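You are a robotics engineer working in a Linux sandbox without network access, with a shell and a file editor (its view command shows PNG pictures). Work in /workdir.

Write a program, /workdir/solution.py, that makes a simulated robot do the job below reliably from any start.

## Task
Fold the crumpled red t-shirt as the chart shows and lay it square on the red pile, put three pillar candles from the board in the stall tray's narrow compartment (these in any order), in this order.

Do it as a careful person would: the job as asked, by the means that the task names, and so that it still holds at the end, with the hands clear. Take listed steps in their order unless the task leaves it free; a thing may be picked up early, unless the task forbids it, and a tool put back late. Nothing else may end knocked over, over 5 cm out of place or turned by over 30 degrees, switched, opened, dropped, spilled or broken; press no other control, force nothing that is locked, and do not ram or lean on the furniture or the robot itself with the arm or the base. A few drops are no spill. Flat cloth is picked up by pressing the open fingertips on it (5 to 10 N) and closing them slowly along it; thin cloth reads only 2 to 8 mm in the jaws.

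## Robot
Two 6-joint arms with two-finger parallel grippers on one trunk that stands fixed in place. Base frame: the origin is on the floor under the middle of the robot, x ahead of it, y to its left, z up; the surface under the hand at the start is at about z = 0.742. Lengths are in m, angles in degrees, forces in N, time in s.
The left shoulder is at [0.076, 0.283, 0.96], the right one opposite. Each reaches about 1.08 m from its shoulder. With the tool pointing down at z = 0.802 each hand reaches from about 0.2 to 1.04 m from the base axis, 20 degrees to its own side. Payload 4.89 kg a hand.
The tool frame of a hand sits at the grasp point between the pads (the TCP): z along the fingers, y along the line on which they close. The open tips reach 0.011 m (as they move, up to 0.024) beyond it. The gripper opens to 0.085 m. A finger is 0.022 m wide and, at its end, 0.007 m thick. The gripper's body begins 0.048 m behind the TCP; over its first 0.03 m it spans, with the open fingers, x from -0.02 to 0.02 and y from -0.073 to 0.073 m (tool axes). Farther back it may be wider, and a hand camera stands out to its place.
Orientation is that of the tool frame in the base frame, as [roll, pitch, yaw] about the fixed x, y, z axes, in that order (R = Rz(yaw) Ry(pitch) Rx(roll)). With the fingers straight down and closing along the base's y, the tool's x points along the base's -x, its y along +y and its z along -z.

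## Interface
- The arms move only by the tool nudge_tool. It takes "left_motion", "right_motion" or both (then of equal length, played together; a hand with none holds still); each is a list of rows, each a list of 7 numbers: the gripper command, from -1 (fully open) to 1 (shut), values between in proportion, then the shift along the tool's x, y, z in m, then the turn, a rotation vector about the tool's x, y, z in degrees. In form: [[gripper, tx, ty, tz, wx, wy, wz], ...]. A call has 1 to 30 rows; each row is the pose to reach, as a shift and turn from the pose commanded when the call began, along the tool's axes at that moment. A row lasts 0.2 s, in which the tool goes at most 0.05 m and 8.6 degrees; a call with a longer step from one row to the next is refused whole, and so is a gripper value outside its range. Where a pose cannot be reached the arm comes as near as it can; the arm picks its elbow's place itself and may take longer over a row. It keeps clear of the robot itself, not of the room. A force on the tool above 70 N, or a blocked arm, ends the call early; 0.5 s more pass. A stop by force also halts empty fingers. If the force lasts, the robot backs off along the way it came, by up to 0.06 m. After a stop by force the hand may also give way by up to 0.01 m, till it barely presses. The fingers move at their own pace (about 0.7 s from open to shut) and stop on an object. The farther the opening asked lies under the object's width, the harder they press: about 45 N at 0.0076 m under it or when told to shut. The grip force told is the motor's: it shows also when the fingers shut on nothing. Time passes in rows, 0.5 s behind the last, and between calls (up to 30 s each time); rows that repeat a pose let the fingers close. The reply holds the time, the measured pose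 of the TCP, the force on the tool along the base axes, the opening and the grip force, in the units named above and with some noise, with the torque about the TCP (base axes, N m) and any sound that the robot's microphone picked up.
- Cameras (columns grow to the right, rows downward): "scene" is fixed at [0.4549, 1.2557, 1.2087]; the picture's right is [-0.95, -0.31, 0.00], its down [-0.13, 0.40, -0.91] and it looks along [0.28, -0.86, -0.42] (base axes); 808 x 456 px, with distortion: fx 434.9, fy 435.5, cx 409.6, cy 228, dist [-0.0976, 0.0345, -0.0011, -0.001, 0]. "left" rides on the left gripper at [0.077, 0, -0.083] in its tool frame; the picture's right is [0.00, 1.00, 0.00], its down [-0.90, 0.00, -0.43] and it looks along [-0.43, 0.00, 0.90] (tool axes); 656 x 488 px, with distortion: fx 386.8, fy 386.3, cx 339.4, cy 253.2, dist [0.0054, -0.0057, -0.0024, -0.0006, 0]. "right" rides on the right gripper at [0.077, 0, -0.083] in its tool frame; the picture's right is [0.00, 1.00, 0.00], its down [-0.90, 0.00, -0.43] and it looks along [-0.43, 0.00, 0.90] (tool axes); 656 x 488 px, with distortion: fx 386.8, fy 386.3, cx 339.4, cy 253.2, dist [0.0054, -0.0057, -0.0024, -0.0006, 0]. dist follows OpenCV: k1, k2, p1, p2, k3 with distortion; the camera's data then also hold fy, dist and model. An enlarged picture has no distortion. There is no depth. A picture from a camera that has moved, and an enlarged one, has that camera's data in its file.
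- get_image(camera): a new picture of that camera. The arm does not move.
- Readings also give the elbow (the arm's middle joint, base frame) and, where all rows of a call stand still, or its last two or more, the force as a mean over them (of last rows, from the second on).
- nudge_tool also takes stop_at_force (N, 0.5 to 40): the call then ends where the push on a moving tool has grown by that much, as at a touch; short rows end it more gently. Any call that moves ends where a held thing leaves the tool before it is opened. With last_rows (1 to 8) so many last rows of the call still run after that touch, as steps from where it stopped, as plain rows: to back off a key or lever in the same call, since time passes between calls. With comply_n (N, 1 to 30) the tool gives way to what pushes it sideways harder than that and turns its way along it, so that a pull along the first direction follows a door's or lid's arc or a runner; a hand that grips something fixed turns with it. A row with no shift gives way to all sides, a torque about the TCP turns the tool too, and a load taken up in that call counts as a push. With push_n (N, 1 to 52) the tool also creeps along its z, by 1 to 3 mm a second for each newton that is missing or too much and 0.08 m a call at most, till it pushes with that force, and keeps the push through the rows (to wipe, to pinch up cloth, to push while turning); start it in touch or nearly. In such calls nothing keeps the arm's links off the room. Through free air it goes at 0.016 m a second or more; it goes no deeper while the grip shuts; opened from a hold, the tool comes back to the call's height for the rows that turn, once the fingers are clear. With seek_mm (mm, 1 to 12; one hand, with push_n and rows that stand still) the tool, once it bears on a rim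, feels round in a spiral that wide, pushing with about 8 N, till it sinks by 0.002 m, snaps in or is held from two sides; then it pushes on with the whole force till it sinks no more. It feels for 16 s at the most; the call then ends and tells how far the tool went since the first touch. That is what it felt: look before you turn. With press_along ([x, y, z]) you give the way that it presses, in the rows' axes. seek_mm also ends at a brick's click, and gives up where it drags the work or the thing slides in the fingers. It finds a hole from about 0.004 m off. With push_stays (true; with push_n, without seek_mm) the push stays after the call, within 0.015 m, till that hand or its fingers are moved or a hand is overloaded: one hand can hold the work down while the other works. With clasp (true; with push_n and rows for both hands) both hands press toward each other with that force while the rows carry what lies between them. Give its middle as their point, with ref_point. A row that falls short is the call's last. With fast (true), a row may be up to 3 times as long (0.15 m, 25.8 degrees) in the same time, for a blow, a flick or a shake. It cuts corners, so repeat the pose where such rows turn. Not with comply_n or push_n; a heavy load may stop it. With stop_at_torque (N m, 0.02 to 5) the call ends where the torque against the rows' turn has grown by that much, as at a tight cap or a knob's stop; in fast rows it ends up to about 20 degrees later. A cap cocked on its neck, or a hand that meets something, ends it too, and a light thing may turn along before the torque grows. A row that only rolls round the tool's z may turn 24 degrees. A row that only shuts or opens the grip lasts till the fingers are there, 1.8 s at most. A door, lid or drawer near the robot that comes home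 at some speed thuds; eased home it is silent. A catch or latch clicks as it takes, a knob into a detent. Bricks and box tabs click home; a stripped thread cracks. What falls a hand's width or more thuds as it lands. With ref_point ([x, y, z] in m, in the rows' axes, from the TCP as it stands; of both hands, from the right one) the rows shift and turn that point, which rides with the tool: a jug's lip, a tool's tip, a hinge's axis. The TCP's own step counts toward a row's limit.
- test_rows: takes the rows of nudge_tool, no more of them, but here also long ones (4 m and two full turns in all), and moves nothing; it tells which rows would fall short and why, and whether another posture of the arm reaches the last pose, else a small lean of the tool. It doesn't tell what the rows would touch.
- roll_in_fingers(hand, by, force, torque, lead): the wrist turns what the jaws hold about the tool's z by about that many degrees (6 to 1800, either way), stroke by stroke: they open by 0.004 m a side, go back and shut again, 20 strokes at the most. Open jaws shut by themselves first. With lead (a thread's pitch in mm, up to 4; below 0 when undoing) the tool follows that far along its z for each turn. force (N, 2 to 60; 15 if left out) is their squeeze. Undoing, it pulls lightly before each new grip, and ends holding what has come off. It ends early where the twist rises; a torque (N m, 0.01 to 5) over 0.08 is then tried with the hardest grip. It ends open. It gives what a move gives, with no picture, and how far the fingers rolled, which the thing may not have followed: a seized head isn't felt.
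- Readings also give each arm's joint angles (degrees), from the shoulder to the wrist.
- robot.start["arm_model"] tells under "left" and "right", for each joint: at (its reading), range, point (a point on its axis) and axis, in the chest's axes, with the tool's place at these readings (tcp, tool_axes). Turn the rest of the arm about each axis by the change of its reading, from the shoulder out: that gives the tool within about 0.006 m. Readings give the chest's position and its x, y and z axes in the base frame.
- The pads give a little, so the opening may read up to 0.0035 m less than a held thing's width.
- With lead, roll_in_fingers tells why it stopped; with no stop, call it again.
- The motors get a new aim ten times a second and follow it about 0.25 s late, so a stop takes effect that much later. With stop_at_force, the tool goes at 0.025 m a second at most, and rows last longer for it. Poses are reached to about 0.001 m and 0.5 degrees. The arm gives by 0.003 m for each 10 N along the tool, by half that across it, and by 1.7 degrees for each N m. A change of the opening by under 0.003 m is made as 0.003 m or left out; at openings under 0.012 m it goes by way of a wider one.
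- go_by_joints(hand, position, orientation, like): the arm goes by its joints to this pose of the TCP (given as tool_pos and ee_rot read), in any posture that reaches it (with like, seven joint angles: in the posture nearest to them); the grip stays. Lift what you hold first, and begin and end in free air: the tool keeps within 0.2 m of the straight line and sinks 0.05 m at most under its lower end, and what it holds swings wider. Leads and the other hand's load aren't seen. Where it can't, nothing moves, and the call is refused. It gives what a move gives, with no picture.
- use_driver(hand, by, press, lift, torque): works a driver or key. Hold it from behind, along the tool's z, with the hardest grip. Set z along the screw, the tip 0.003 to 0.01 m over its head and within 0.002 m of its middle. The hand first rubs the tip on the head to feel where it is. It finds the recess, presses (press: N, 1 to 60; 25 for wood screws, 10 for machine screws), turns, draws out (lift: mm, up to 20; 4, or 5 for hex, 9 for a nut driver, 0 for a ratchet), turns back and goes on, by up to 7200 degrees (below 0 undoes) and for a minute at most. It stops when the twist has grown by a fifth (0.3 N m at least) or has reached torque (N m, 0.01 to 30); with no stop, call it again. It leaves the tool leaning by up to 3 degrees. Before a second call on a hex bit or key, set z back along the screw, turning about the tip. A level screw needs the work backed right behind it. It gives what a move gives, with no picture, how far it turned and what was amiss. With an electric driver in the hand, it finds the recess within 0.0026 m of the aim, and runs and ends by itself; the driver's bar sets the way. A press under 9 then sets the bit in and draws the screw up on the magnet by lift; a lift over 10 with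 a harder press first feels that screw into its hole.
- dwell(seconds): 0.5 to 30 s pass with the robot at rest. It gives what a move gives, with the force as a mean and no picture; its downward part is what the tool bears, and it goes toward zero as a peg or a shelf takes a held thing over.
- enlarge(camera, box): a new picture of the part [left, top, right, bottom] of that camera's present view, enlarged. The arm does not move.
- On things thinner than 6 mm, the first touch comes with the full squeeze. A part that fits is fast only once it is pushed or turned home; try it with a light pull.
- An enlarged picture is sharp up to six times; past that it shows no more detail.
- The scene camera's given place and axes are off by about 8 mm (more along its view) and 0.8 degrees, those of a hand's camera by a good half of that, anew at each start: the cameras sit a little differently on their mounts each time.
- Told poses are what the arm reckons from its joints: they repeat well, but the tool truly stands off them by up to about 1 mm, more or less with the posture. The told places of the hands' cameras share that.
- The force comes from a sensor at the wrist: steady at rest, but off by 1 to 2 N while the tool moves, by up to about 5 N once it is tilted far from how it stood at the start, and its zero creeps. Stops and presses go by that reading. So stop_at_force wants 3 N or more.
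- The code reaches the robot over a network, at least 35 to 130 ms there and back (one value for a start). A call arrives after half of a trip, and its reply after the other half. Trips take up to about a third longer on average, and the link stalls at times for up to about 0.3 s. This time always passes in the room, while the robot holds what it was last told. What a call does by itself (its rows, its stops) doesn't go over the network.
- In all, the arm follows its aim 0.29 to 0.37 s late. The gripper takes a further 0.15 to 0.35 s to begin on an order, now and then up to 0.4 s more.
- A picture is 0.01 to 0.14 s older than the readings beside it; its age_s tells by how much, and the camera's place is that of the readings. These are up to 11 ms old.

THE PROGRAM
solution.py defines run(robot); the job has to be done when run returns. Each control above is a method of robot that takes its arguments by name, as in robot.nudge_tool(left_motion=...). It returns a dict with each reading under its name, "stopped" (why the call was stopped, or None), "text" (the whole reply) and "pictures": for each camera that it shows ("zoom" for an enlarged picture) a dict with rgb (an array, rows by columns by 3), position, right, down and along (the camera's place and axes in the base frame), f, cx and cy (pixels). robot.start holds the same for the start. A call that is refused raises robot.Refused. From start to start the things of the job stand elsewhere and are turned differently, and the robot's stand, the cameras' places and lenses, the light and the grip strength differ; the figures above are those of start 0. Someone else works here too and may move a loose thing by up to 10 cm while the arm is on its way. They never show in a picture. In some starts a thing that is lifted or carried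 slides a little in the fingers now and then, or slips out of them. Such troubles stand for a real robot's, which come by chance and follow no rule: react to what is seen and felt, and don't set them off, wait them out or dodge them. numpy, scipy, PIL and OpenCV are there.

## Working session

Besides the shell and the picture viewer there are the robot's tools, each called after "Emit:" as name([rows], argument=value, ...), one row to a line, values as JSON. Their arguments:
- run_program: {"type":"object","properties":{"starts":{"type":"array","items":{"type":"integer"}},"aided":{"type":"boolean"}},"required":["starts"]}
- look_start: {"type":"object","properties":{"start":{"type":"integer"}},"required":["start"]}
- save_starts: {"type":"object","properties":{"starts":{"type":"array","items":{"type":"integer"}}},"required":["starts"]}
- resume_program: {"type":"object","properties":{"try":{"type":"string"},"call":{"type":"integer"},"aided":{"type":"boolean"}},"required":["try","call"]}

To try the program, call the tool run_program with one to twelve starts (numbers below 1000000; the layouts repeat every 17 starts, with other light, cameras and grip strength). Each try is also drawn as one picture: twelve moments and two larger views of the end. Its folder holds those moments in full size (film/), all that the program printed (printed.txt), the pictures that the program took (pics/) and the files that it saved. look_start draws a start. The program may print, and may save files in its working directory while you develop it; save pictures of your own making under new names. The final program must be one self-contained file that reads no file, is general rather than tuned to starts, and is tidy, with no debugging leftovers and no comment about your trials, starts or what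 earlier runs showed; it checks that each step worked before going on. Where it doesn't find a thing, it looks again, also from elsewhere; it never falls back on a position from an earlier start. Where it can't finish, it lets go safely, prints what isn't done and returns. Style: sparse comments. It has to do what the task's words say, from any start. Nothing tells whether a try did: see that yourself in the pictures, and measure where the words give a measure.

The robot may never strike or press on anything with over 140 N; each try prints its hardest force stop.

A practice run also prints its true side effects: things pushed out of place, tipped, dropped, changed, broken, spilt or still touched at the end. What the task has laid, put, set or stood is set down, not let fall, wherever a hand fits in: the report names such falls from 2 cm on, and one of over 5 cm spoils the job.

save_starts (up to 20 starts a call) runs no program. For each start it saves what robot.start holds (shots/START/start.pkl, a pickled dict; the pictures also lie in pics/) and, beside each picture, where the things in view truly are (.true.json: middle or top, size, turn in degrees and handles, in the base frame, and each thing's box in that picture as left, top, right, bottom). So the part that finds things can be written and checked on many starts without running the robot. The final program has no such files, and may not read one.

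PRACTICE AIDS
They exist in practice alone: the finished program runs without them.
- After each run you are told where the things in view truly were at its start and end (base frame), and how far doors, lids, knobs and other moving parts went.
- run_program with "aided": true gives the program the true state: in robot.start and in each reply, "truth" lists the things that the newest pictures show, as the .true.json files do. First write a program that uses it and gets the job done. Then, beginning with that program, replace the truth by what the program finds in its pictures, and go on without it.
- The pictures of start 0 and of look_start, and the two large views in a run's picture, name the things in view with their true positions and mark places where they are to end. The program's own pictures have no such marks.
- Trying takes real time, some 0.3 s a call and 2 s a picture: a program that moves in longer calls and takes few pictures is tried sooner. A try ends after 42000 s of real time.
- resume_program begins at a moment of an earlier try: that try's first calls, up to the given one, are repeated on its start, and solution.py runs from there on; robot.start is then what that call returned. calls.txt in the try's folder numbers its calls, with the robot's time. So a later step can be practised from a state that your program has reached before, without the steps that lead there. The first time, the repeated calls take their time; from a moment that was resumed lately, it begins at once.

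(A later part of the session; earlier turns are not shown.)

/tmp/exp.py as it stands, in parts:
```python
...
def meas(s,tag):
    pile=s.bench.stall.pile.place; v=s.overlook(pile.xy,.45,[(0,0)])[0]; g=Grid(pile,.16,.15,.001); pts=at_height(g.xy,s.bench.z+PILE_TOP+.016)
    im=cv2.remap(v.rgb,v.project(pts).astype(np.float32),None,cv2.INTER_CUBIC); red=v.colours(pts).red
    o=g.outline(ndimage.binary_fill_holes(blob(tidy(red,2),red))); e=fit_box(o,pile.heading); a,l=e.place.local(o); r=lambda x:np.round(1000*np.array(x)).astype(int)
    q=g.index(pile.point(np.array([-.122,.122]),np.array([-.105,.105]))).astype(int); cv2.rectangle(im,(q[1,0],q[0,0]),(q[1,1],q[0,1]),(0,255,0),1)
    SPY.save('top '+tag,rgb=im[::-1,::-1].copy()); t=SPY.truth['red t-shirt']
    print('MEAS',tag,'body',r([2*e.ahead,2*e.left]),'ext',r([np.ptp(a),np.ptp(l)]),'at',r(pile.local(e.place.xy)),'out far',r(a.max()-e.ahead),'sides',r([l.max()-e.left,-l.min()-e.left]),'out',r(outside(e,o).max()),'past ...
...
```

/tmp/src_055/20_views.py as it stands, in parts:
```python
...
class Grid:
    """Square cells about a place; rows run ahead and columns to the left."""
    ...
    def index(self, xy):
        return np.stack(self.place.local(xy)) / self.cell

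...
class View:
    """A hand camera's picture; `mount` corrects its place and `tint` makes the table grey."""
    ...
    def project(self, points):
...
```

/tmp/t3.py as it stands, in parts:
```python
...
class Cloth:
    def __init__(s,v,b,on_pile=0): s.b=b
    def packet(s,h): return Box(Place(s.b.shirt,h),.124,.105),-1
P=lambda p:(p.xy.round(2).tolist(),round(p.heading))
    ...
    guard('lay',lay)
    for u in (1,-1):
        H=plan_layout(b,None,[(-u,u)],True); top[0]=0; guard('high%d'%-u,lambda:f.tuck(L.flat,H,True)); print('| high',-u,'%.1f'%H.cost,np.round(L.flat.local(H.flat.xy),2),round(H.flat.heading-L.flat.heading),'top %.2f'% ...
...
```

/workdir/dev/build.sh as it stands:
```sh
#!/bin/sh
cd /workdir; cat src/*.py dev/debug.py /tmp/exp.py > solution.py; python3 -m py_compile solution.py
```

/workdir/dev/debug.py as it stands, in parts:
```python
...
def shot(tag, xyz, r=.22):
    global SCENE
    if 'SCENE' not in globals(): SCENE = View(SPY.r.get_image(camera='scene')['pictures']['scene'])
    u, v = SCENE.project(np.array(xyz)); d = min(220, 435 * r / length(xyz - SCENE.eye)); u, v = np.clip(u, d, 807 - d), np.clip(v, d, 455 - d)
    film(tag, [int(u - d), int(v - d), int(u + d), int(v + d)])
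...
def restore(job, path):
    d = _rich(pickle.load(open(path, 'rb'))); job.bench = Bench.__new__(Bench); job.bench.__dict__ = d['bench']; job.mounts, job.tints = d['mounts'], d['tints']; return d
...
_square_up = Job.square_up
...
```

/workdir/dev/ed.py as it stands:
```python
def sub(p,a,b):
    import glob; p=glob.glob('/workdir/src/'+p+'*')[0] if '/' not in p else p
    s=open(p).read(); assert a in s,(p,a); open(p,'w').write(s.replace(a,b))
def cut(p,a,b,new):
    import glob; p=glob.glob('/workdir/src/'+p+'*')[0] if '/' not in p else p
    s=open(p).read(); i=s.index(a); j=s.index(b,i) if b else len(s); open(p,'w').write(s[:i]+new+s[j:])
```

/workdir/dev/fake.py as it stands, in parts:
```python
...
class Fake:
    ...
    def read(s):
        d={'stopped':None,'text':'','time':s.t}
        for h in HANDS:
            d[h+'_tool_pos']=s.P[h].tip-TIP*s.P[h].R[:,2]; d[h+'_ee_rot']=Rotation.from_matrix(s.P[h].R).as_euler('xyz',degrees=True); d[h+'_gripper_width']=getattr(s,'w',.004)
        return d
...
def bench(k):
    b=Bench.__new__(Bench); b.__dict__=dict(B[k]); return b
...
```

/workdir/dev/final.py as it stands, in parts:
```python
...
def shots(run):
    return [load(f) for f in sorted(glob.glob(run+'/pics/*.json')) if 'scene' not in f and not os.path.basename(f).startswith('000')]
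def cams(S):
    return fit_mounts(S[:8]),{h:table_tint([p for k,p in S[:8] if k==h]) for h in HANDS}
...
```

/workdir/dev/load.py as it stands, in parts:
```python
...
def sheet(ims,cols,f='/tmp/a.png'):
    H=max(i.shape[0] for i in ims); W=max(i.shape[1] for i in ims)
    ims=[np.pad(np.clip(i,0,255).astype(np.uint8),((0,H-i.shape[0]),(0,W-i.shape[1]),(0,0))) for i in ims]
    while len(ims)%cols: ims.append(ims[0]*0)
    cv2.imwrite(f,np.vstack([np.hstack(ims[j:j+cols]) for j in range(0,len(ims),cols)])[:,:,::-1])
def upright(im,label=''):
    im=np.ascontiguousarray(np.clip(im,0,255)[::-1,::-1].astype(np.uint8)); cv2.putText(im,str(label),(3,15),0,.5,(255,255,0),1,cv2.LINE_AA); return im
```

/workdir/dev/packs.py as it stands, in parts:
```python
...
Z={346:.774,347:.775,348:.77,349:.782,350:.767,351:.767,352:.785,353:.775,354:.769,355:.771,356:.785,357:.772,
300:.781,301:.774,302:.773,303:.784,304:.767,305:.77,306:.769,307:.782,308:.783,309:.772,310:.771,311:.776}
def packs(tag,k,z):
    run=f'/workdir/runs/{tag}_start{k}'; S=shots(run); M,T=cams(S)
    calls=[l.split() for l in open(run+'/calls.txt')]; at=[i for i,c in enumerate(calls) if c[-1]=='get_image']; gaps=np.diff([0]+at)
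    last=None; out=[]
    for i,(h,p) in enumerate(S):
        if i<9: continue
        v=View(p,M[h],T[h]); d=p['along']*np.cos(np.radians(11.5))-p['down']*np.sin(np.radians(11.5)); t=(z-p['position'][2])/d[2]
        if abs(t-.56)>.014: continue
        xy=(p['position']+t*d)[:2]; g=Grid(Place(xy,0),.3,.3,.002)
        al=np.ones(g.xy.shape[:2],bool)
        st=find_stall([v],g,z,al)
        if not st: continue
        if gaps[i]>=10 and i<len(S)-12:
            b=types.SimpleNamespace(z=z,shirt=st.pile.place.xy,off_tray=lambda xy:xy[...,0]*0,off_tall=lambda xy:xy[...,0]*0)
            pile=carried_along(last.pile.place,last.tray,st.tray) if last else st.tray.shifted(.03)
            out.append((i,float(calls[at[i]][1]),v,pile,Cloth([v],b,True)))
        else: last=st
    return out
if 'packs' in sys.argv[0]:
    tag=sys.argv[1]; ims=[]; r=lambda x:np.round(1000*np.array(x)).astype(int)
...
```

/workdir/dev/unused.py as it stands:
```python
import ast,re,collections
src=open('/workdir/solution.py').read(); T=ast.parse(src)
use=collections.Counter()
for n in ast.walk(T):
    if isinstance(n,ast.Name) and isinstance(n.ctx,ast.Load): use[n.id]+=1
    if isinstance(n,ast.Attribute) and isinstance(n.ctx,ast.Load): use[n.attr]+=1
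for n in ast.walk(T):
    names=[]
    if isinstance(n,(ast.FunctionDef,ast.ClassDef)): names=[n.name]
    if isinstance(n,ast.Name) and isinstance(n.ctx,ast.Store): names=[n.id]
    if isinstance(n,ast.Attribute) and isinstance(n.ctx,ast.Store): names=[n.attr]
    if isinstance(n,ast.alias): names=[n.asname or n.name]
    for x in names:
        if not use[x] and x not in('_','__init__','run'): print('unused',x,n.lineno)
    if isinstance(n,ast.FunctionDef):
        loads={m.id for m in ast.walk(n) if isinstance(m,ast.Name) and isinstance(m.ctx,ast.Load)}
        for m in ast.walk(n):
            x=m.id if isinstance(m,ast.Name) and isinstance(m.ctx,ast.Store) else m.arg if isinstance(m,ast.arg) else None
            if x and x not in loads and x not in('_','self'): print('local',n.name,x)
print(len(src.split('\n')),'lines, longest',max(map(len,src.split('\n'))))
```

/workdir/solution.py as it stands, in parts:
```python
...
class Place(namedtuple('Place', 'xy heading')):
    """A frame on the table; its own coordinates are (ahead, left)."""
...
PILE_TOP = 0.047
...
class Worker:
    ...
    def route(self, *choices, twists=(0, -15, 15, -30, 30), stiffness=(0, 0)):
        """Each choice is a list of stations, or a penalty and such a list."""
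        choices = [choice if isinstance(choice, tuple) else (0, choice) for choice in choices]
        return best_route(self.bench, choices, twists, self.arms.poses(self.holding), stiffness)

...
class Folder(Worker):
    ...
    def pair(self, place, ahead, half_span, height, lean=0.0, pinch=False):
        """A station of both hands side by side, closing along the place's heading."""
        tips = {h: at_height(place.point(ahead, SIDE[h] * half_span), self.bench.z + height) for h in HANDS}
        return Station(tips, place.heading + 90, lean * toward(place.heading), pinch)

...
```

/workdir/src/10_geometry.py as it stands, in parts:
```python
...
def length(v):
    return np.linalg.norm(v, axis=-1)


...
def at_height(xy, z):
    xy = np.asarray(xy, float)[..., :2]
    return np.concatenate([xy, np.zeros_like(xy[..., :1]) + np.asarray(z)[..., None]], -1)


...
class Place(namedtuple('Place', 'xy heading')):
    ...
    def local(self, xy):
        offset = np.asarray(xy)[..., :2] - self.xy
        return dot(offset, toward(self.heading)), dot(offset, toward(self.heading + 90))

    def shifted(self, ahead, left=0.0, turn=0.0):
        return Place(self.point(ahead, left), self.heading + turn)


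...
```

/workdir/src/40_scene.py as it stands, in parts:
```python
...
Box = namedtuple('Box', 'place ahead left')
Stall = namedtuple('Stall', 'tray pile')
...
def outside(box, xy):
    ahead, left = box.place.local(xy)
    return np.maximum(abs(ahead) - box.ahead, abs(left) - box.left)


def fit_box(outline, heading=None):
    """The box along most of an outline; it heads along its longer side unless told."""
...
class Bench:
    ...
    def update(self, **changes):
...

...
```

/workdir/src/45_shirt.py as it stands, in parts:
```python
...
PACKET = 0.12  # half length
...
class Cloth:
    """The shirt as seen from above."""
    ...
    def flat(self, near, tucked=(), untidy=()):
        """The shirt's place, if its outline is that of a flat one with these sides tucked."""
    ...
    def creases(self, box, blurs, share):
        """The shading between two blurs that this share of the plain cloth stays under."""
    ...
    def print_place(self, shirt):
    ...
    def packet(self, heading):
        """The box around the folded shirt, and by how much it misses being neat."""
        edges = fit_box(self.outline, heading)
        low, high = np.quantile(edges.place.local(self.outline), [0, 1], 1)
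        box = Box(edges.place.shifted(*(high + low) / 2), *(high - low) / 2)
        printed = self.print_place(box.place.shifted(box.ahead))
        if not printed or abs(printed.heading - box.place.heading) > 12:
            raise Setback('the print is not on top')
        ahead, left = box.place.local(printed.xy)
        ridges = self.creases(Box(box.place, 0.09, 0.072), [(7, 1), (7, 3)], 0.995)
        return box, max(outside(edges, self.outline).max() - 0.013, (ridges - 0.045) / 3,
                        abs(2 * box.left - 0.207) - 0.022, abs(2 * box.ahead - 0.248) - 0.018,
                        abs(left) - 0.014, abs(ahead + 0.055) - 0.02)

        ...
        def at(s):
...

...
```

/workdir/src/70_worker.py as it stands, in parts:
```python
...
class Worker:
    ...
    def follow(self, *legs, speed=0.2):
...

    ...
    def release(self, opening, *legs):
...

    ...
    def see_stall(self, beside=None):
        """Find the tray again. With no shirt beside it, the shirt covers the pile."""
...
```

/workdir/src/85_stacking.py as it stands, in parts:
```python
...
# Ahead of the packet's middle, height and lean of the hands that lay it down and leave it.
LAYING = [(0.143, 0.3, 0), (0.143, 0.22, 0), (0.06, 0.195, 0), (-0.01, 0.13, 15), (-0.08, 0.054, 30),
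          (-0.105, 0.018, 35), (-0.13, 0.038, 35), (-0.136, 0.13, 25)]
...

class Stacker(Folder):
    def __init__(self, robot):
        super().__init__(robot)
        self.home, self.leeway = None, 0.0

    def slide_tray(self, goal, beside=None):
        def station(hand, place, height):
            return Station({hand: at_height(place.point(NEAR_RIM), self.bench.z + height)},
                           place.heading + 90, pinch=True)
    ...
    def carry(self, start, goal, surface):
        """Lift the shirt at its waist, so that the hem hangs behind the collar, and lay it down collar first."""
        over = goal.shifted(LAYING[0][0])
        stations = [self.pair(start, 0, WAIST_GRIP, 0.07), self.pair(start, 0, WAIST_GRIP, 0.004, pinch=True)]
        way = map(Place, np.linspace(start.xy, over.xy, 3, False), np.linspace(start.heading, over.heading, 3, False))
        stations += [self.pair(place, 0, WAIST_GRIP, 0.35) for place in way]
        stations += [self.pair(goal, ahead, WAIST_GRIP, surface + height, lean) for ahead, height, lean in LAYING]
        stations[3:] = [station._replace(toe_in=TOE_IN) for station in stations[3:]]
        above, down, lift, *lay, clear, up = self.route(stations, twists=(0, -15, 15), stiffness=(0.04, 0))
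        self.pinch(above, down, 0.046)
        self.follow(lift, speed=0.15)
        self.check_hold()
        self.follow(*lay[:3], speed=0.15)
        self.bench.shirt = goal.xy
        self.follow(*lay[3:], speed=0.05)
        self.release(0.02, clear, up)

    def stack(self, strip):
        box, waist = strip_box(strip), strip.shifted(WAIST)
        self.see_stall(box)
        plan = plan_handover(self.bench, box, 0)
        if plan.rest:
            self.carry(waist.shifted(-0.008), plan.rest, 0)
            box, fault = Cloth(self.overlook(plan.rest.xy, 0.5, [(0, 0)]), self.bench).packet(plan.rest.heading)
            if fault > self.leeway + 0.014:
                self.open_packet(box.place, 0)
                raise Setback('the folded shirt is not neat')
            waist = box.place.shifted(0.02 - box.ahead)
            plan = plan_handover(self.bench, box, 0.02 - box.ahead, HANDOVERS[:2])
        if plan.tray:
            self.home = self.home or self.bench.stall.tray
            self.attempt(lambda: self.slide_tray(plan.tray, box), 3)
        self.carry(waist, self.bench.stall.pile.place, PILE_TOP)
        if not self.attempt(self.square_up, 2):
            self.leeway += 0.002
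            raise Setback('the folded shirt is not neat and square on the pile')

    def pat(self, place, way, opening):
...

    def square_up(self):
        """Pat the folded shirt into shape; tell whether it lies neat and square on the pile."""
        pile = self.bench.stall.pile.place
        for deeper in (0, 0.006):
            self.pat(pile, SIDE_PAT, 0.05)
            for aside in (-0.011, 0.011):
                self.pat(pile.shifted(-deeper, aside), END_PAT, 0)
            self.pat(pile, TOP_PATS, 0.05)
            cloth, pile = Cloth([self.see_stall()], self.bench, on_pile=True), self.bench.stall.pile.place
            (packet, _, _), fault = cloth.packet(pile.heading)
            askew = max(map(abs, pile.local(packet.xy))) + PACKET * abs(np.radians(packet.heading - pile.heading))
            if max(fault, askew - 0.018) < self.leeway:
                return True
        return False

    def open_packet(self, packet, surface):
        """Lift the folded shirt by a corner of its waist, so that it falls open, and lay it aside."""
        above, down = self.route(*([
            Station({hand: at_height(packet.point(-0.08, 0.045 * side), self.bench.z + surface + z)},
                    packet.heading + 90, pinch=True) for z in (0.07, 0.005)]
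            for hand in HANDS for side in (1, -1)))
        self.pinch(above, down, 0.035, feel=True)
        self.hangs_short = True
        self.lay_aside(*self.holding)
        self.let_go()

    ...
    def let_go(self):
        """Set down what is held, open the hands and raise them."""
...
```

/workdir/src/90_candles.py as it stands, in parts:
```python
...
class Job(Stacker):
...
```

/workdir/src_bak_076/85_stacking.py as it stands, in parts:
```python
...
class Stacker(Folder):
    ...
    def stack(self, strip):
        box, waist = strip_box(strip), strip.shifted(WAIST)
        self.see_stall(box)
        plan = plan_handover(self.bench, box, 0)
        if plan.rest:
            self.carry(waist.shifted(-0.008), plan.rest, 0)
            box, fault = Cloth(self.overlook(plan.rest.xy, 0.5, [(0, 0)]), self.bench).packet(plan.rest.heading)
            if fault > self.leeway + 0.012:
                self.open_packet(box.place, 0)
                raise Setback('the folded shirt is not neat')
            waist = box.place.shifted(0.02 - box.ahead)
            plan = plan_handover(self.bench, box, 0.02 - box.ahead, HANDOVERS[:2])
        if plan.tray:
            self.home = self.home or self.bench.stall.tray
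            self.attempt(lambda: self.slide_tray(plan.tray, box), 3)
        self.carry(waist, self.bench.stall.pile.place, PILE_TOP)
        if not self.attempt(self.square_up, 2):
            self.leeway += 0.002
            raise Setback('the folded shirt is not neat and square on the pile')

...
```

View /tmp/a.png

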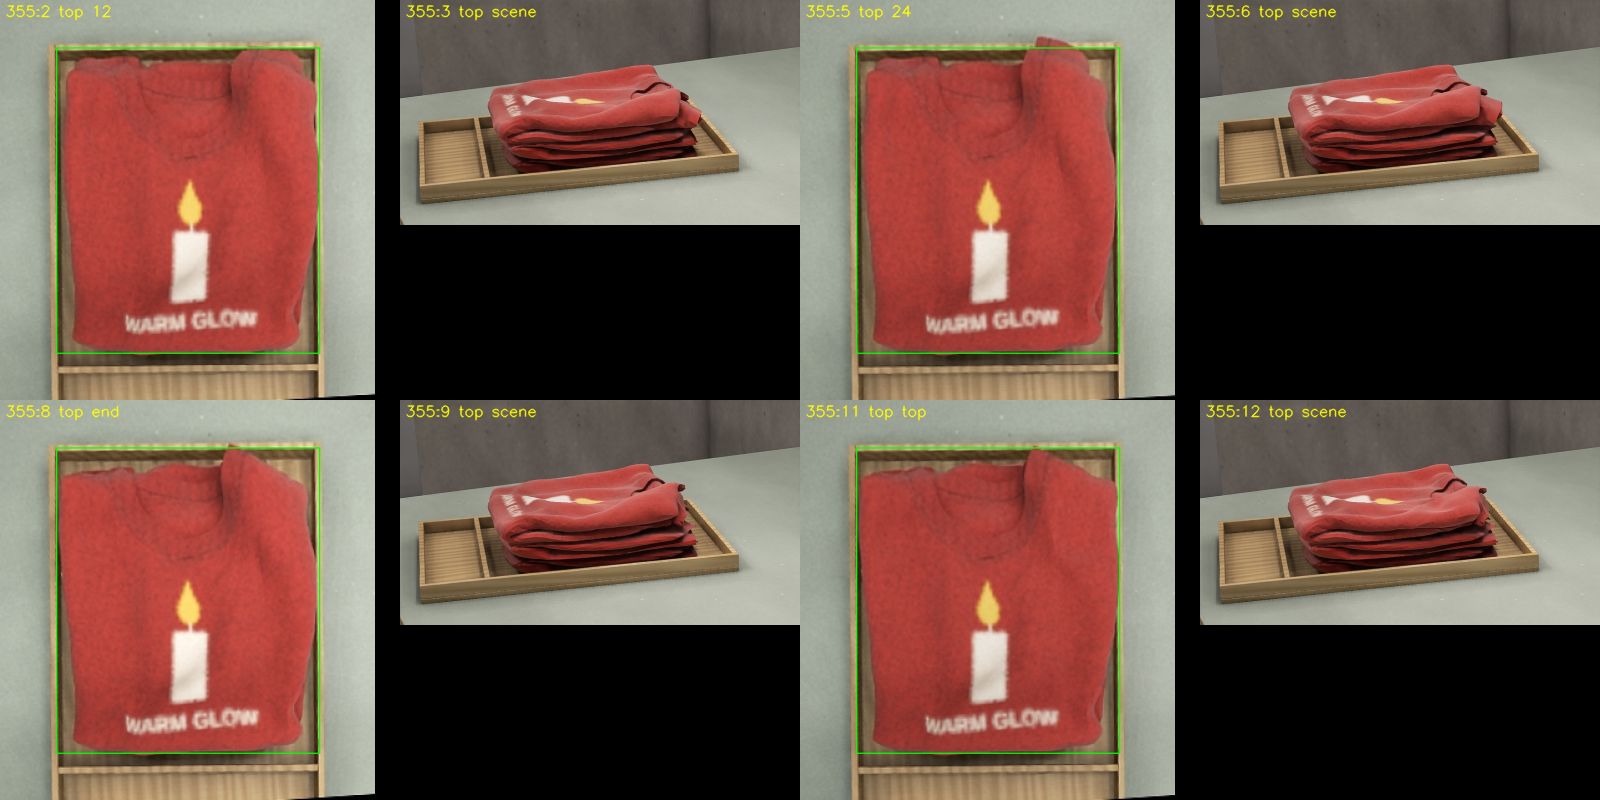

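```bash
cd /workdir; grep -c dwell runs/07[68]_*/calls.txt | grep -v ":0"; grep -n dwell runs/078_start348/calls.txt runs/078_start357/calls.txt; cat > /tmp/t7.py <<'EOF'
exec(open('/workdir/dev/packs.py').read().split("if 'packs' in")[0])
r=lambda x:np.round(1000*np.array(x)).astype(int); ims=[]
for k in (348,357):
    run=f'/workdir/runs/078_start{k}'; z=Z[k]-.036; S=shots(run); M,T=cams(S)
    names=[os.path.basename(f)[:3] for f in sorted(glob.glob(run+'/pics/*.json')) if '/000' not in f]
    calls=[l.split() for l in open(run+'/calls.txt')]; at=[i for i,c in enumerate(calls) if c[-1]=='get_image']
    if k==348:
        for a,b in (('146','159'),('369','384'),('473','485')): print(a,[c[1]+c[-1][0] for c in calls[at[names.index(a)]:at[names.index(b)]+1]])
    for i,(h,p) in enumerate(S[:-18]):
        if i<10: continue
        v=View(p,M[h],T[h]); d=p['along']*np.cos(np.radians(11.5))-p['down']*np.sin(np.radians(11.5)); t=(z-p['position'][2])/d[2]
        if abs(t-.5)>.014: continue
        b=types.SimpleNamespace(z=z,shirt=(p['position']+t*d)[:2],off_tray=lambda xy:.25-length(xy-b.shirt),off_tall=lambda xy:xy[...,0]*0)
        c=Cloth([v],b); e=fit_box(c.outline,-10); box,fault=c.packet(-10); pr=c.print_place(box.place.shifted(box.ahead))
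        print(k,names[i],'fault',r(fault),'out',r(outside(e,c.outline).max()),'size',r([2*box.ahead,2*box.left]),'ridge',r(c.creases(Box(box.place,.09,.072),[(7,1),(7,3)],.995)),'print',r(box.place.local(pr.xy)),box.place)
        g=Grid(box.place,.16,.145,.001); ims.append(upright(cv2.remap(v.rgb,v.project(at_height(g.xy,c.z)).astype(np.float32),None,cv2.INTER_CUBIC),f'{k}:{names[i]}'))
sheet(ims,6)
EOF
python3 /tmp/t7.py; sed -n 85,130p src/50_layout.py; sed -n '/^def outside/,/^def [a-z_]*(/p' src/*.py
```

```text
runs/078_start348/calls.txt:4
runs/078_start348/calls.txt:328:328 1144.5 s dwell
runs/078_start348/calls.txt:330:330 1148.0 s dwell
runs/078_start348/calls.txt:658:658 2349.5 s dwell
runs/078_start348/calls.txt:660:660 2353.0 s dwell
146 ['368.5g', '379.9n', '381.1n', '382.4n', '391.7n', '394.9n', '398.8n', '406.4n', '409.9n', '412.9n', '417.7n', '417.8g']
369 ['1102.0g', '1113.2n', '1114.5n', '1115.9n', '1123.8n', '1127.0n', '1130.9n', '1138.6n', '1143.2n', '1144.5d', '1146.8n', '1148.0d', '1151.2n', '1175.1n', '1175.2g']
473 ['1464.8g', '1476.0n', '1477.1n', '1478.5n', '1487.4n', '1490.6n', '1494.6n', '1501.4n', '1504.9n', '1508.4n', '1514.0n', '1514.1g']
348 159 fault 2 out 15 size [253 228] ridge 41 print [-43  11] Place(xy=array([0.7779, 0.3042]), heading=np.float64(-18.61221629246653))
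348 485 fault 19 out 17 size [254 248] ridge 14 print [-43   0] Place(xy=array([0.7785, 0.3067]), heading=np.float64(-17.458915027138282))
348 726 fault 2 out 15 size [256 225] ridge 15 print [-47  -9] Place(xy=array([0.7773, 0.3109]), heading=np.float64(-18.686836323649082))
357 158 fault 23 out 20 size [256 252] ridge 14 print [-44  12] Place(xy=array([0.8641, 0.2045]), heading=np.float64(-28.541205244547818))
357 279 fault 3 out 13 size [251 224] ridge 12 print [-32  16] Place(xy=array([0.8658, 0.2176]), heading=np.float64(-30.14062295692683))
def tuck_cost(bench, shirt, side, drags):
    after = after_tuck(shirt, side, drags)
    line = side * FOLD_LINE
    reach = [sum(reach_cost(hand, shirt.point([ahead], line), shirt.heading)
                 + 0.5 * reach_cost(hand, shirt.point([ahead], line - 0.17 * side))
                 + 0.5 * reach_cost(hand, after.point([ahead], line))
                 for hand, ahead in zip(hands, TUCK_GRIPS)) for hands in (HANDS, HANDS[::-1])]
    return (np.minimum(*reach) + crowding(bench.clear(after.point(*patch(HEM, 0, FOLDED + 0.02))))
            + excess(0.02 - bench.inside(shirt.point(TUCK_GRIPS, line)), 0.018)
            + excess(-bench.inside(after.point([HEM], line)), 0.05)
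            + excess(sum(drags), 0.2) + excess(abs(drags[0] - drags[1]), 0.07))


def handover_places(bench, x):
    return (bench.stall.tray.shifted(*x[:3]) if len(x) else None), (place_from(x[3:]) if len(x) > 3 else None)


def carried_along(place, before, after):
    return after.shifted(*before.local(place.xy), place.heading - before.heading)


def handover_cost(bench, cloth, grip, x):
    """Of taking the cloth in this box, so far ahead of its middle, to the pile."""
    def carry(box, ahead, goal):
        return (pair_cost(box.place, [ahead], WAIST_GRIP, box.place.heading + 90)
                + pair_cost(goal, [-PACKET, PACKET], WAIST_GRIP))

    tray, rest = handover_places(bench, x)
    home, pile = bench.stall.tray, bench.stall.pile.place
    if tray is None:
        return carry(cloth, grip, pile)
    cost = excess(np.hypot(*x[:2]), 0.3) + excess(abs(x[2]), 30)
    if rest is not None:
        packet = rest.point(*patch(-PACKET - 0.02, PACKET + 0.01, FOLDED + 0.005, 0.03))
        cost = (cost + carry(cloth, grip, rest) + knocking(bench, packet)
                + crowding(np.minimum(bench.clear(packet), bench.inside(packet))))
        cloth, grip = Box(rest, PACKET + 0.005, FOLDED + 0.005), 0.02 - PACKET
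    for share in (0.6, 1):
        place = home.shifted(*share * x[:3])
        border = place.point(*TRAY_BORDER.T)
        cost = (cost + crowding(np.minimum(bench.off_things(border), outside(cloth, border)), 0.015)
                + excess(0.11 - bench.inside(place.point([0])), 0.01) + excess(-bench.inside(border), 0.07))
    return cost + carry(cloth, grip, carried_along(pile, home, tray))


def plan_handover(bench, cloth, grip, ways=HANDOVERS):
def outside(box, xy):
    ahead, left = box.place.local(xy)
    return np.maximum(abs(ahead) - box.ahead, abs(left) - box.left)


def fit_box(outline, heading=None):
```

View /tmp/a.png

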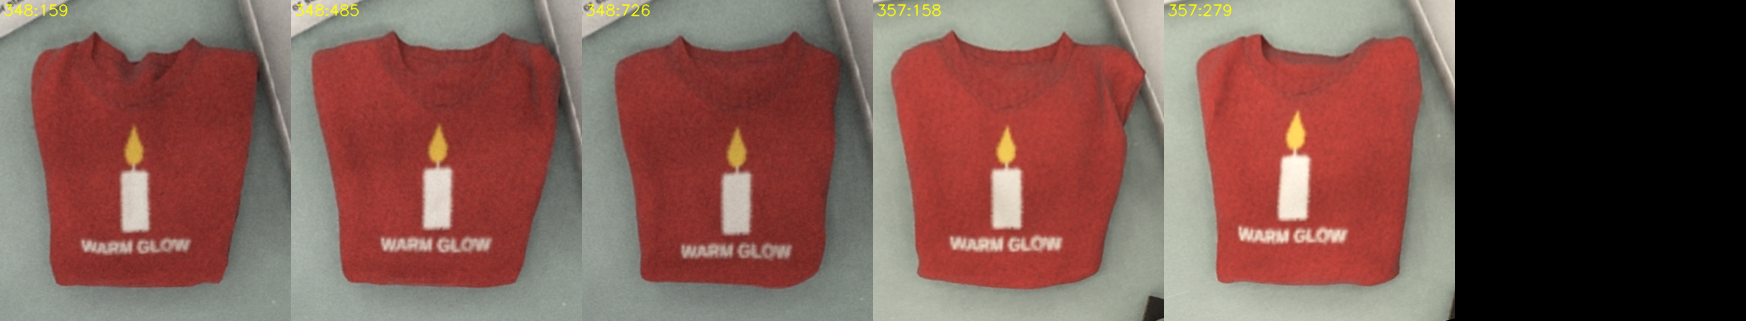

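```bash
cd /workdir; cat > /tmp/e.py <<'EOF'
exec(open('dev/ed.py').read())
s=open('src/85_stacking.py').read()
a=s.index('LAYING = '); b=s.index('class Stacker')
s=s[:a]+'''LAYING = [(0.145, 0.3, 0), (0.145, 0.22, 0), (0.064, 0.195, 0), (-0.006, 0.13, 15), (-0.076, 0.054, 30),
          (-0.101, 0.018, 35), (-0.126, 0.038, 35), (-0.132, 0.13, 25)]
TOE_IN = 10  # keeps the hanging sides from splaying
PILE_HALF = (0.122, 0.107)
PAT_SPAN = 0.087
# Ahead, to either side and height of the hands that pat the packet flat.
TOP_PATS = [(ahead, 0.068, height) for ahead in (0.074, 0, -0.076) for height in (0.06, 0.01, 0.06)]


def stroke(start, end, height):
    """The way of hands that come down beside the packet and pat its edge in."""
    return [(*start, 0.065), (*start, height), (*end, height), (*start, height + 0.002), (*start, 0.06)]


'''+s[b:]
a=s.index('    def square_up'); b=s.index('    def open_packet')
s=s[:a]+'''    def pat_collar_end(self, pile, ahead):
        for aside in (-0.011, 0.011):
            self.pat(pile.shifted(0, aside), stroke((0.15, 0.058), (ahead, 0.058), 0.002), 0)

    def square_up(self):
        """Pat the folded shirt into shape, then where it stands out; tell whether it lies neat and square."""
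        pile, aside, half_span = self.bench.stall.pile.place, 0, PAT_SPAN
        self.pat(pile, stroke((0.072, 0.14), (0.072, half_span), 0.007), 0.05)
        self.pat_collar_end(pile, 0.109)
        for good_enough in (0, self.leeway, np.inf):
            self.pat(pile, TOP_PATS, 0.05)
            cloth, pile = Cloth([self.see_stall()], self.bench, on_pile=True), self.bench.stall.pile.place
            (packet, _, half_width), fault = cloth.packet(pile.heading)
            askew = max(map(abs, pile.local(packet.xy))) + PACKET * abs(np.radians(packet.heading - pile.heading))
            fault = max(fault, askew - 0.018, outside(Box(pile, *PILE_HALF), cloth.outline).max() - 0.014)
            if not good_enough < fault < 0.015:
                return fault < self.leeway
            if half_width > PILE_HALF[1]:
                aside -= pile.local(packet.xy)[1] / 2
                half_span -= (half_width - 0.105) / 2
                self.pat(pile.shifted(0, aside), stroke((0.084, 0.16), (0.084, half_span), 0.002), 0.02)
            else:
                self.pat_collar_end(pile, 0.103)

'''+s[b:]
open('src/85_stacking.py','w').write(s)
sub('85',"self.home, self.leeway = None, 0.0","self.home, self.leeway = None, 0.002")
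sub('85',"self.leeway += 0.002","self.leeway += 0.001")
sub('85',"self.leeway + 0.014","self.leeway + 0.012")
sub('85',"""        self.follow(*lay[3:], speed=0.05)
        self.release(0.02, clear, up)
""","""        try:
            self.follow(*lay[3:], speed=0.05)
            self.release(0.02, clear, up)
        except Setback:
            self.let_go()  # the next look tells whether it lies well
""")
sub('45',"abs(ahead + 0.055) - 0.02","abs(ahead + 0.051) - 0.02")
EOF
python3 /tmp/e.py; grep -n "PACKET" src/*.py | cut -c1-170
cat /tmp/exphead.py - > /tmp/exp.py <<'EOF'
def main(robot):
    s=Job(robot); restore(s,f'/workdir/dev/st{SPY.k}.pkl'); b=s.bench
    b.update(stall=Stall(b.stall.tray,b.stall.pile._replace(place=b.stall.pile.place.shifted(-.004))))
    print('RESULT',_square_up(s)); meas(s,'end'); shot('top scene',at_height(b.stall.pile.place.xy,b.z+.05),.18)
EOF
sh dev/build.sh
```

```text
src/45_shirt.py:18:PACKET = 0.12  # half length
src/50_layout.py:110:                + pair_cost(goal, [-PACKET, PACKET], WAIST_GRIP))
src/50_layout.py:118:        packet = rest.point(*patch(-PACKET - 0.02, PACKET + 0.01, FOLDED + 0.005, 0.03))
src/50_layout.py:121:        cloth, grip = Box(rest, PACKET + 0.005, FOLDED + 0.005), 0.02 - PACKET
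src/85_stacking.py:109:            askew = max(map(abs, pile.local(packet.xy))) + PACKET * abs(np.radians(packet.heading - pile.heading))
```

Emit:
resume_program(try="078_start355", call=110, aided=true)

```text
start 355: the program ran to its end; ended at 419 s after 24 calls; force stops 0; side effects: none; picture: runs/081_start355/film.png
truly, at the start (base frame, m): red t-shirt middle [1.001, -0.58, 0.761], its own corners (two of the hem, then the upper outer ends) [[0.966, -0.653, 0.74], [0.908, -0.491, 0.74], [1.034, -0.519, 0.739], [1.011, -0.602, 0.739]], the middle of its top edge [1.036, -0.517, 0.74], 19% lying open; pillar candle middle [0.705, -0.519, 0.781], turned -168.0 degrees; stall tray's narrow compartment top [0.712, 0.231, 0.74], turned -110.0 degrees; pillar candle middle [0.691, -0.448, 0.781], turned -168.0 degrees; pillar candle middle [0.676, -0.378, 0.781], turned -168.0 degrees; board middle [0.689, -0.438, 0.739], turned -168.0 degrees
truly, at the end (base frame, m): red t-shirt middle [0.867, 0.167, 0.794], its own corners (two of the hem, then the upper outer ends) [[1.004, 0.173, 0.788], [0.963, 0.063, 0.792], [0.931, 0.174, 0.787], [0.885, 0.112, 0.796]], the middle of its top edge [0.964, 0.132, 0.793], 26% lying open; pillar candle middle [0.705, -0.519, 0.781], turned -168.0 degrees; stall tray's narrow compartment top [0.712, 0.231, 0.74], turned -110.0 degrees; pillar candle middle [0.691, -0.448, 0.781], turned -168.0 degrees; pillar candle middle [0.676, -0.378, 0.781], turned -168.0 degrees; folded red t-shirt middle [0.877, 0.171, 0.771], turned -109.0 degrees; folded red t-shirt middle [0.882, 0.163, 0.751], turned -111.0 degrees; stall tray middle [0.847, 0.182, 0.745], turned -110.0 degrees
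```

```bash
cd /workdir; grep -hE "MEAS|CRASH|Error|RESULT|^packet|creases" runs/081_*/log.txt; ASP=1 python3 dev/sheet.py 081 4 450 '^top |ortho'
```

```text
  creases 0.017
packet box [232 203] ext [241 224] at [ -3 -12] 1.2 out 16 print [-53  11] -2 fault 3
packet true [(-113, -84), (116, -104), (118, 91), (-108, 92), (117, 54), (123, -75), (56, 25), (34, -51)] high 34
  creases 0.039
packet box [235 200] ext [248 212] at [ 2 -4] -0.3 out 11 print [-58   2] 0 fault -2
packet true [(-112, -86), (124, -89), (121, 85), (-107, 91), (125, 48), (125, -70), (57, 23), (35, -51)] high 35
RESULT True
MEAS end body [235 200] ext [249 211] at [-1 -5] out far 11 sides [5 6] out 11 past [ 100 -111] hem [125 125] high 36
```

View /tmp/a.png

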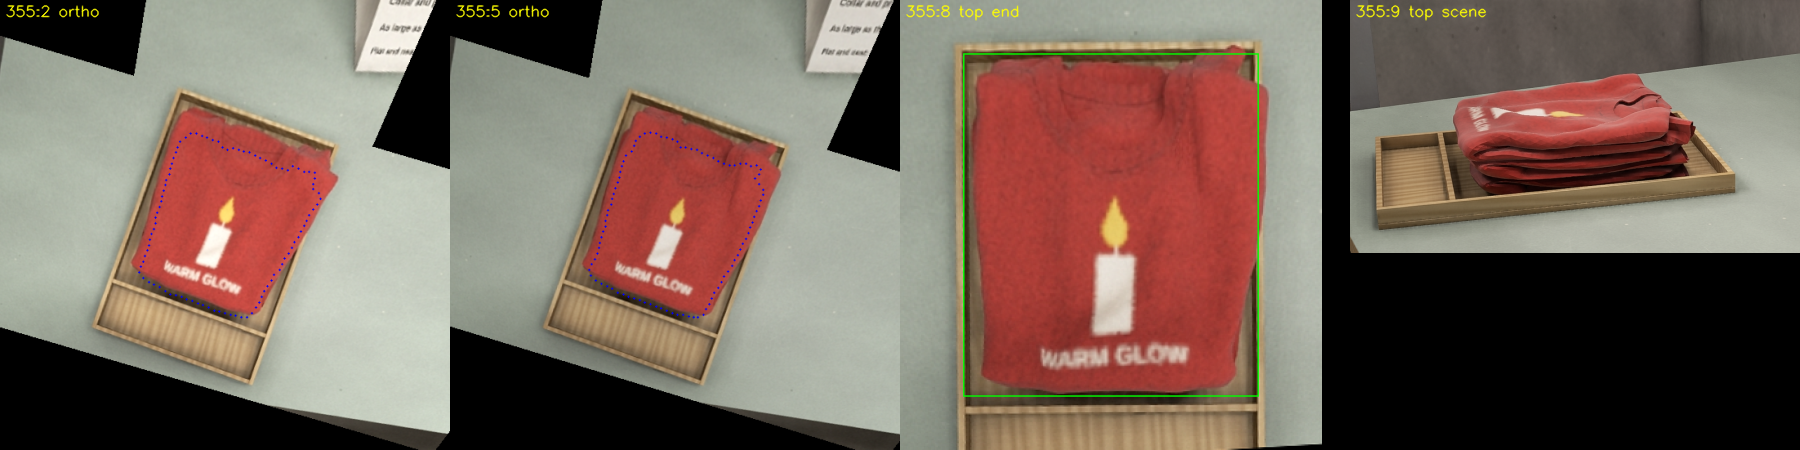

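```bash
cd /workdir; python3 - <<'EOF'
s=open('/tmp/t3.py').read()
s=s.replace("    def __init__(s,v,b,on_pile=0): s.b=b\n    def packet(s,h): return Box(Place(s.b.shirt,h),.124,.105),-1",
"    n=0\n    def __init__(s,v,b,on_pile=0): s.b=b; s.outline=np.array([b.shirt]); Cloth.n+=on_pile\n    def packet(s,h): return Box(Place(s.b.shirt,h).shifted(0,-.01*(Cloth.n>0)),.124,.115 if Cloth.n==1 else .105),.004 if Cloth.n in (1,2) else -1")
s=s.replace("for u in (1,-1):","for u in ():")
open('/tmp/t3b.py','w').write(s)
EOF
cat src/*.py > solution.py; python3 dev/unused.py; seq 0 16 | xargs -P 2 -n 1 timeout 500 python3 /tmp/t3b.py | cut -c1-200; sed -n 1,125p src/85_stacking.py; md5sum solution.py
```

```text
1814 lines, longest 119
1 cost 3.4 ([0.88, 0.03], 1) 1 
0 cost 27.2 ([0.97, 0.31], -12) -1 
2 cost 6.5 ([1.02, -0.2], -7) -1 
   SLACK -0.021 [(array([0.91, 0.33, 0.79]), array([   3.27,    0.74,    0.09,    0.  ,   -0.  , -156.09]), np.float64(0.01782177826003084)), (array([0.53, 0.37, 0.79]), array([ 57.32,   0.68,  -0.05,
3 cost 4.2 ([0.87, 0.1], 9) -1 
4 cost 3.6 ([0.87, 0.01], -18) 1 
5 cost 4.8 ([0.87, -0.15], -43) -1 
6 cost 4.4 ([0.88, -0.01], -32) -1 
7 cost 3.4 ([0.86, 0.02], 3) 1 
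8 cost 23.2 ([0.87, 0.36], -12) -1 
9 cost 4.4 ([0.99, -0.25], -12) -1 
10 cost 4.8 ([0.9, -0.14], -37) -1 
11 cost 4.8 ([0.94, -0.03], -16) -1 
12 cost 2.0 ([0.84, -0.02], -4) 1 
13 cost 3.6 ([0.88, 0.05], 1) 1 
14 cost 5.2 ([0.97, -0.03], -7) -1 
15 cost 5.3 ([1.02, -0.19], -10) -1 
16 cost 3.8 ([0.84, -0.0], 0) -1 


# ---------------------------------------------------------------- onto the pile

# Ahead of the packet's middle, height and lean of the hands that lay it down and leave it.
LAYING = [(0.145, 0.3, 0), (0.145, 0.22, 0), (0.064, 0.195, 0), (-0.006, 0.13, 15), (-0.076, 0.054, 30),
          (-0.101, 0.018, 35), (-0.126, 0.038, 35), (-0.132, 0.13, 25)]
TOE_IN = 10  # keeps the hanging sides from splaying
PILE_HALF = (0.122, 0.107)
PAT_SPAN = 0.087
# Ahead, to either side and height of the hands that pat the packet flat.
TOP_PATS = [(ahead, 0.068, height) for ahead in (0.074, 0, -0.076) for height in (0.06, 0.01, 0.06)]


def stroke(start, end, height):
    """The way of hands that come down beside the packet and pat its edge in."""
    return [(*start, 0.065), (*start, height), (*end, height), (*start, height + 0.002), (*start, 0.06)]


class Stacker(Folder):
    def __init__(self, robot):
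        super().__init__(robot)
        self.home, self.leeway = None, 0.002

    def slide_tray(self, goal, beside=None):
        def station(hand, place, height):
            return Station({hand: at_height(place.point(NEAR_RIM), self.bench.z + height)},
                           place.heading + 90, pinch=True)

        for _ in range(3):
            self.see_stall(beside)
            tray, pile = self.bench.stall
            if length(tray.xy - goal.xy) < 0.012 and abs(wrap(tray.heading - goal.heading)) < 4:
                return
            above, down, slide, up = self.route(*([
                station(hand, *spot) for spot in ((tray, 0.07), (tray, 0.011), (goal, 0.011), (goal, 0.1))]
                for hand in HANDS), twists=[0], stiffness=RIGID)
            self.travel(self.alone(above[-1]), 0.04)
            self.grasp(down, 0, RIM_WIDTH)
            self.follow(slide, speed=0.1)
            self.bench.update(stall=Stall(goal, pile._replace(place=carried_along(pile.place, tray, goal))))
            self.release(0.035, up)
        raise Setback('the tray did not follow')

    def return_tray(self):
        if self.home:
            self.slide_tray(self.home)
            self.home = None

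    def carry(self, start, goal, surface):
        """Lift the shirt at its waist, so that the hem hangs behind the collar, and lay it down collar first."""
        over = goal.shifted(LAYING[0][0])
        stations = [self.pair(start, 0, WAIST_GRIP, 0.07), self.pair(start, 0, WAIST_GRIP, 0.004, pinch=True)]
        way = map(Place, np.linspace(start.xy, over.xy, 3, False), np.linspace(start.heading, over.heading, 3, False))
        stations += [self.pair(place, 0, WAIST_GRIP, 0.35) for place in way]
        stations += [self.pair(goal, ahead, WAIST_GRIP, surface + height, lean) for ahead, height, lean in LAYING]
        stations[3:] = [station._replace(toe_in=TOE_IN) for station in stations[3:]]
        above, down, lift, *lay, clear, up = self.route(stations, twists=(0, -15, 15), stiffness=(0.04, 0))
        self.pinch(above, down, 0.046)
        self.follow(lift, speed=0.15)
        self.check_hold()
        self.follow(*lay[:3], speed=0.15)
        self.bench.shirt = goal.xy
        try:
            self.follow(*lay[3:], speed=0.05)
            self.release(0.02, clear, up)
        except Setback:
            self.let_go()  # the next look tells whether it lies well

    def stack(self, strip):
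        box, waist = strip_box(strip), strip.shifted(WAIST)
        self.see_stall(box)
        plan = plan_handover(self.bench, box, 0)
        if plan.rest:
            self.carry(waist.shifted(-0.008), plan.rest, 0)
            box, fault = Cloth(self.overlook(plan.rest.xy, 0.5, [(0, 0)]), self.bench).packet(plan.rest.heading)
            if fault > self.leeway + 0.012:
                self.open_packet(box.place, 0)
                raise Setback('the folded shirt is not neat')
            waist = box.place.shifted(0.02 - box.ahead)
            plan = plan_handover(self.bench, box, 0.02 - box.ahead, HANDOVERS[:2])
        if plan.tray:
            self.home = self.home or self.bench.stall.tray
            self.attempt(lambda: self.slide_tray(plan.tray, box), 3)
        self.carry(waist, self.bench.stall.pile.place, PILE_TOP)
        if not self.attempt(self.square_up, 2):
            self.leeway += 0.001
            raise Setback('the folded shirt is not neat and square on the pile')

    def pat(self, place, way, opening):
        above, *legs = self.route([self.pair(place, ahead, half_span, PILE_TOP + height)
                                   for ahead, half_span, height in way], twists=[0])
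        self.travel(above[-1], opening)
        self.follow(*([levelled(poses, opening) for poses in leg] for leg in legs), speed=0.06)

    def pat_collar_end(self, pile, ahead):
        for aside in (-0.011, 0.011):
            self.pat(pile.shifted(0, aside), stroke((0.15, 0.058), (ahead, 0.058), 0.002), 0)

    def square_up(self):
        """Pat the folded shirt into shape, then where it stands out; tell whether it lies neat and square."""
        pile, aside, half_span = self.bench.stall.pile.place, 0, PAT_SPAN
        self.pat(pile, stroke((0.072, 0.14), (0.072, half_span), 0.007), 0.05)
        self.pat_collar_end(pile, 0.109)
        for good_enough in (0, self.leeway, np.inf):
            self.pat(pile, TOP_PATS, 0.05)
            cloth, pile = Cloth([self.see_stall()], self.bench, on_pile=True), self.bench.stall.pile.place
            (packet, _, half_width), fault = cloth.packet(pile.heading)
            askew = max(map(abs, pile.local(packet.xy))) + PACKET * abs(np.radians(packet.heading - pile.heading))
            fault = max(fault, askew - 0.018, outside(Box(pile, *PILE_HALF), cloth.outline).max() - 0.014)
            if not good_enough < fault < 0.015:
                return fault < self.leeway
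            if half_width > PILE_HALF[1]:
                aside -= pile.local(packet.xy)[1] / 2
                half_span -= (half_width - 0.105) / 2
                self.pat(pile.shifted(0, aside), stroke((0.084, 0.16), (0.084, half_span), 0.002), 0.02)
            else:
                self.pat_collar_end(pile, 0.103)

    def open_packet(self, packet, surface):
        """Lift the folded shirt by a corner of its waist, so that it falls open, and lay it aside."""
        above, down = self.route(*([
            Station({hand: at_height(packet.point(-0.08, 0.045 * side), self.bench.z + surface + z)},
                    packet.heading + 90, pinch=True) for z in (0.07, 0.005)]
            for hand in HANDS for side in (1, -1)))
866167ae0bdab50a4010d09db4a612f2  solution.py
```

```bash
cd /workdir; cat > /tmp/e.py <<'EOF'
exec(open('dev/ed.py').read())
sub('85',"""        above, *legs = self.route([self.pair(place, ahead, half_span, PILE_TOP + height)
                                   for ahead, half_span, height in way], twists=[0])
""","""        \"\"\"A pat that is out of reach is left out.\"\"\"
        try:
            above, *legs = self.route([self.pair(place, ahead, half_span, PILE_TOP + height)
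                                       for ahead, half_span, height in way], twists=[0])
        except Setback:
            return
""")
EOF
python3 /tmp/e.py; cat src/*.py > solution.py; python3 dev/unused.py; python3 /tmp/t3b.py 13; cp solution.py solution_082.py; md5sum solution.py
```

```text
1818 lines, longest 119
13 cost 3.6 ([0.88, 0.05], 1) 1 
7c9391ed1ea72dc1f0c30242bdda99fa  solution.py
```

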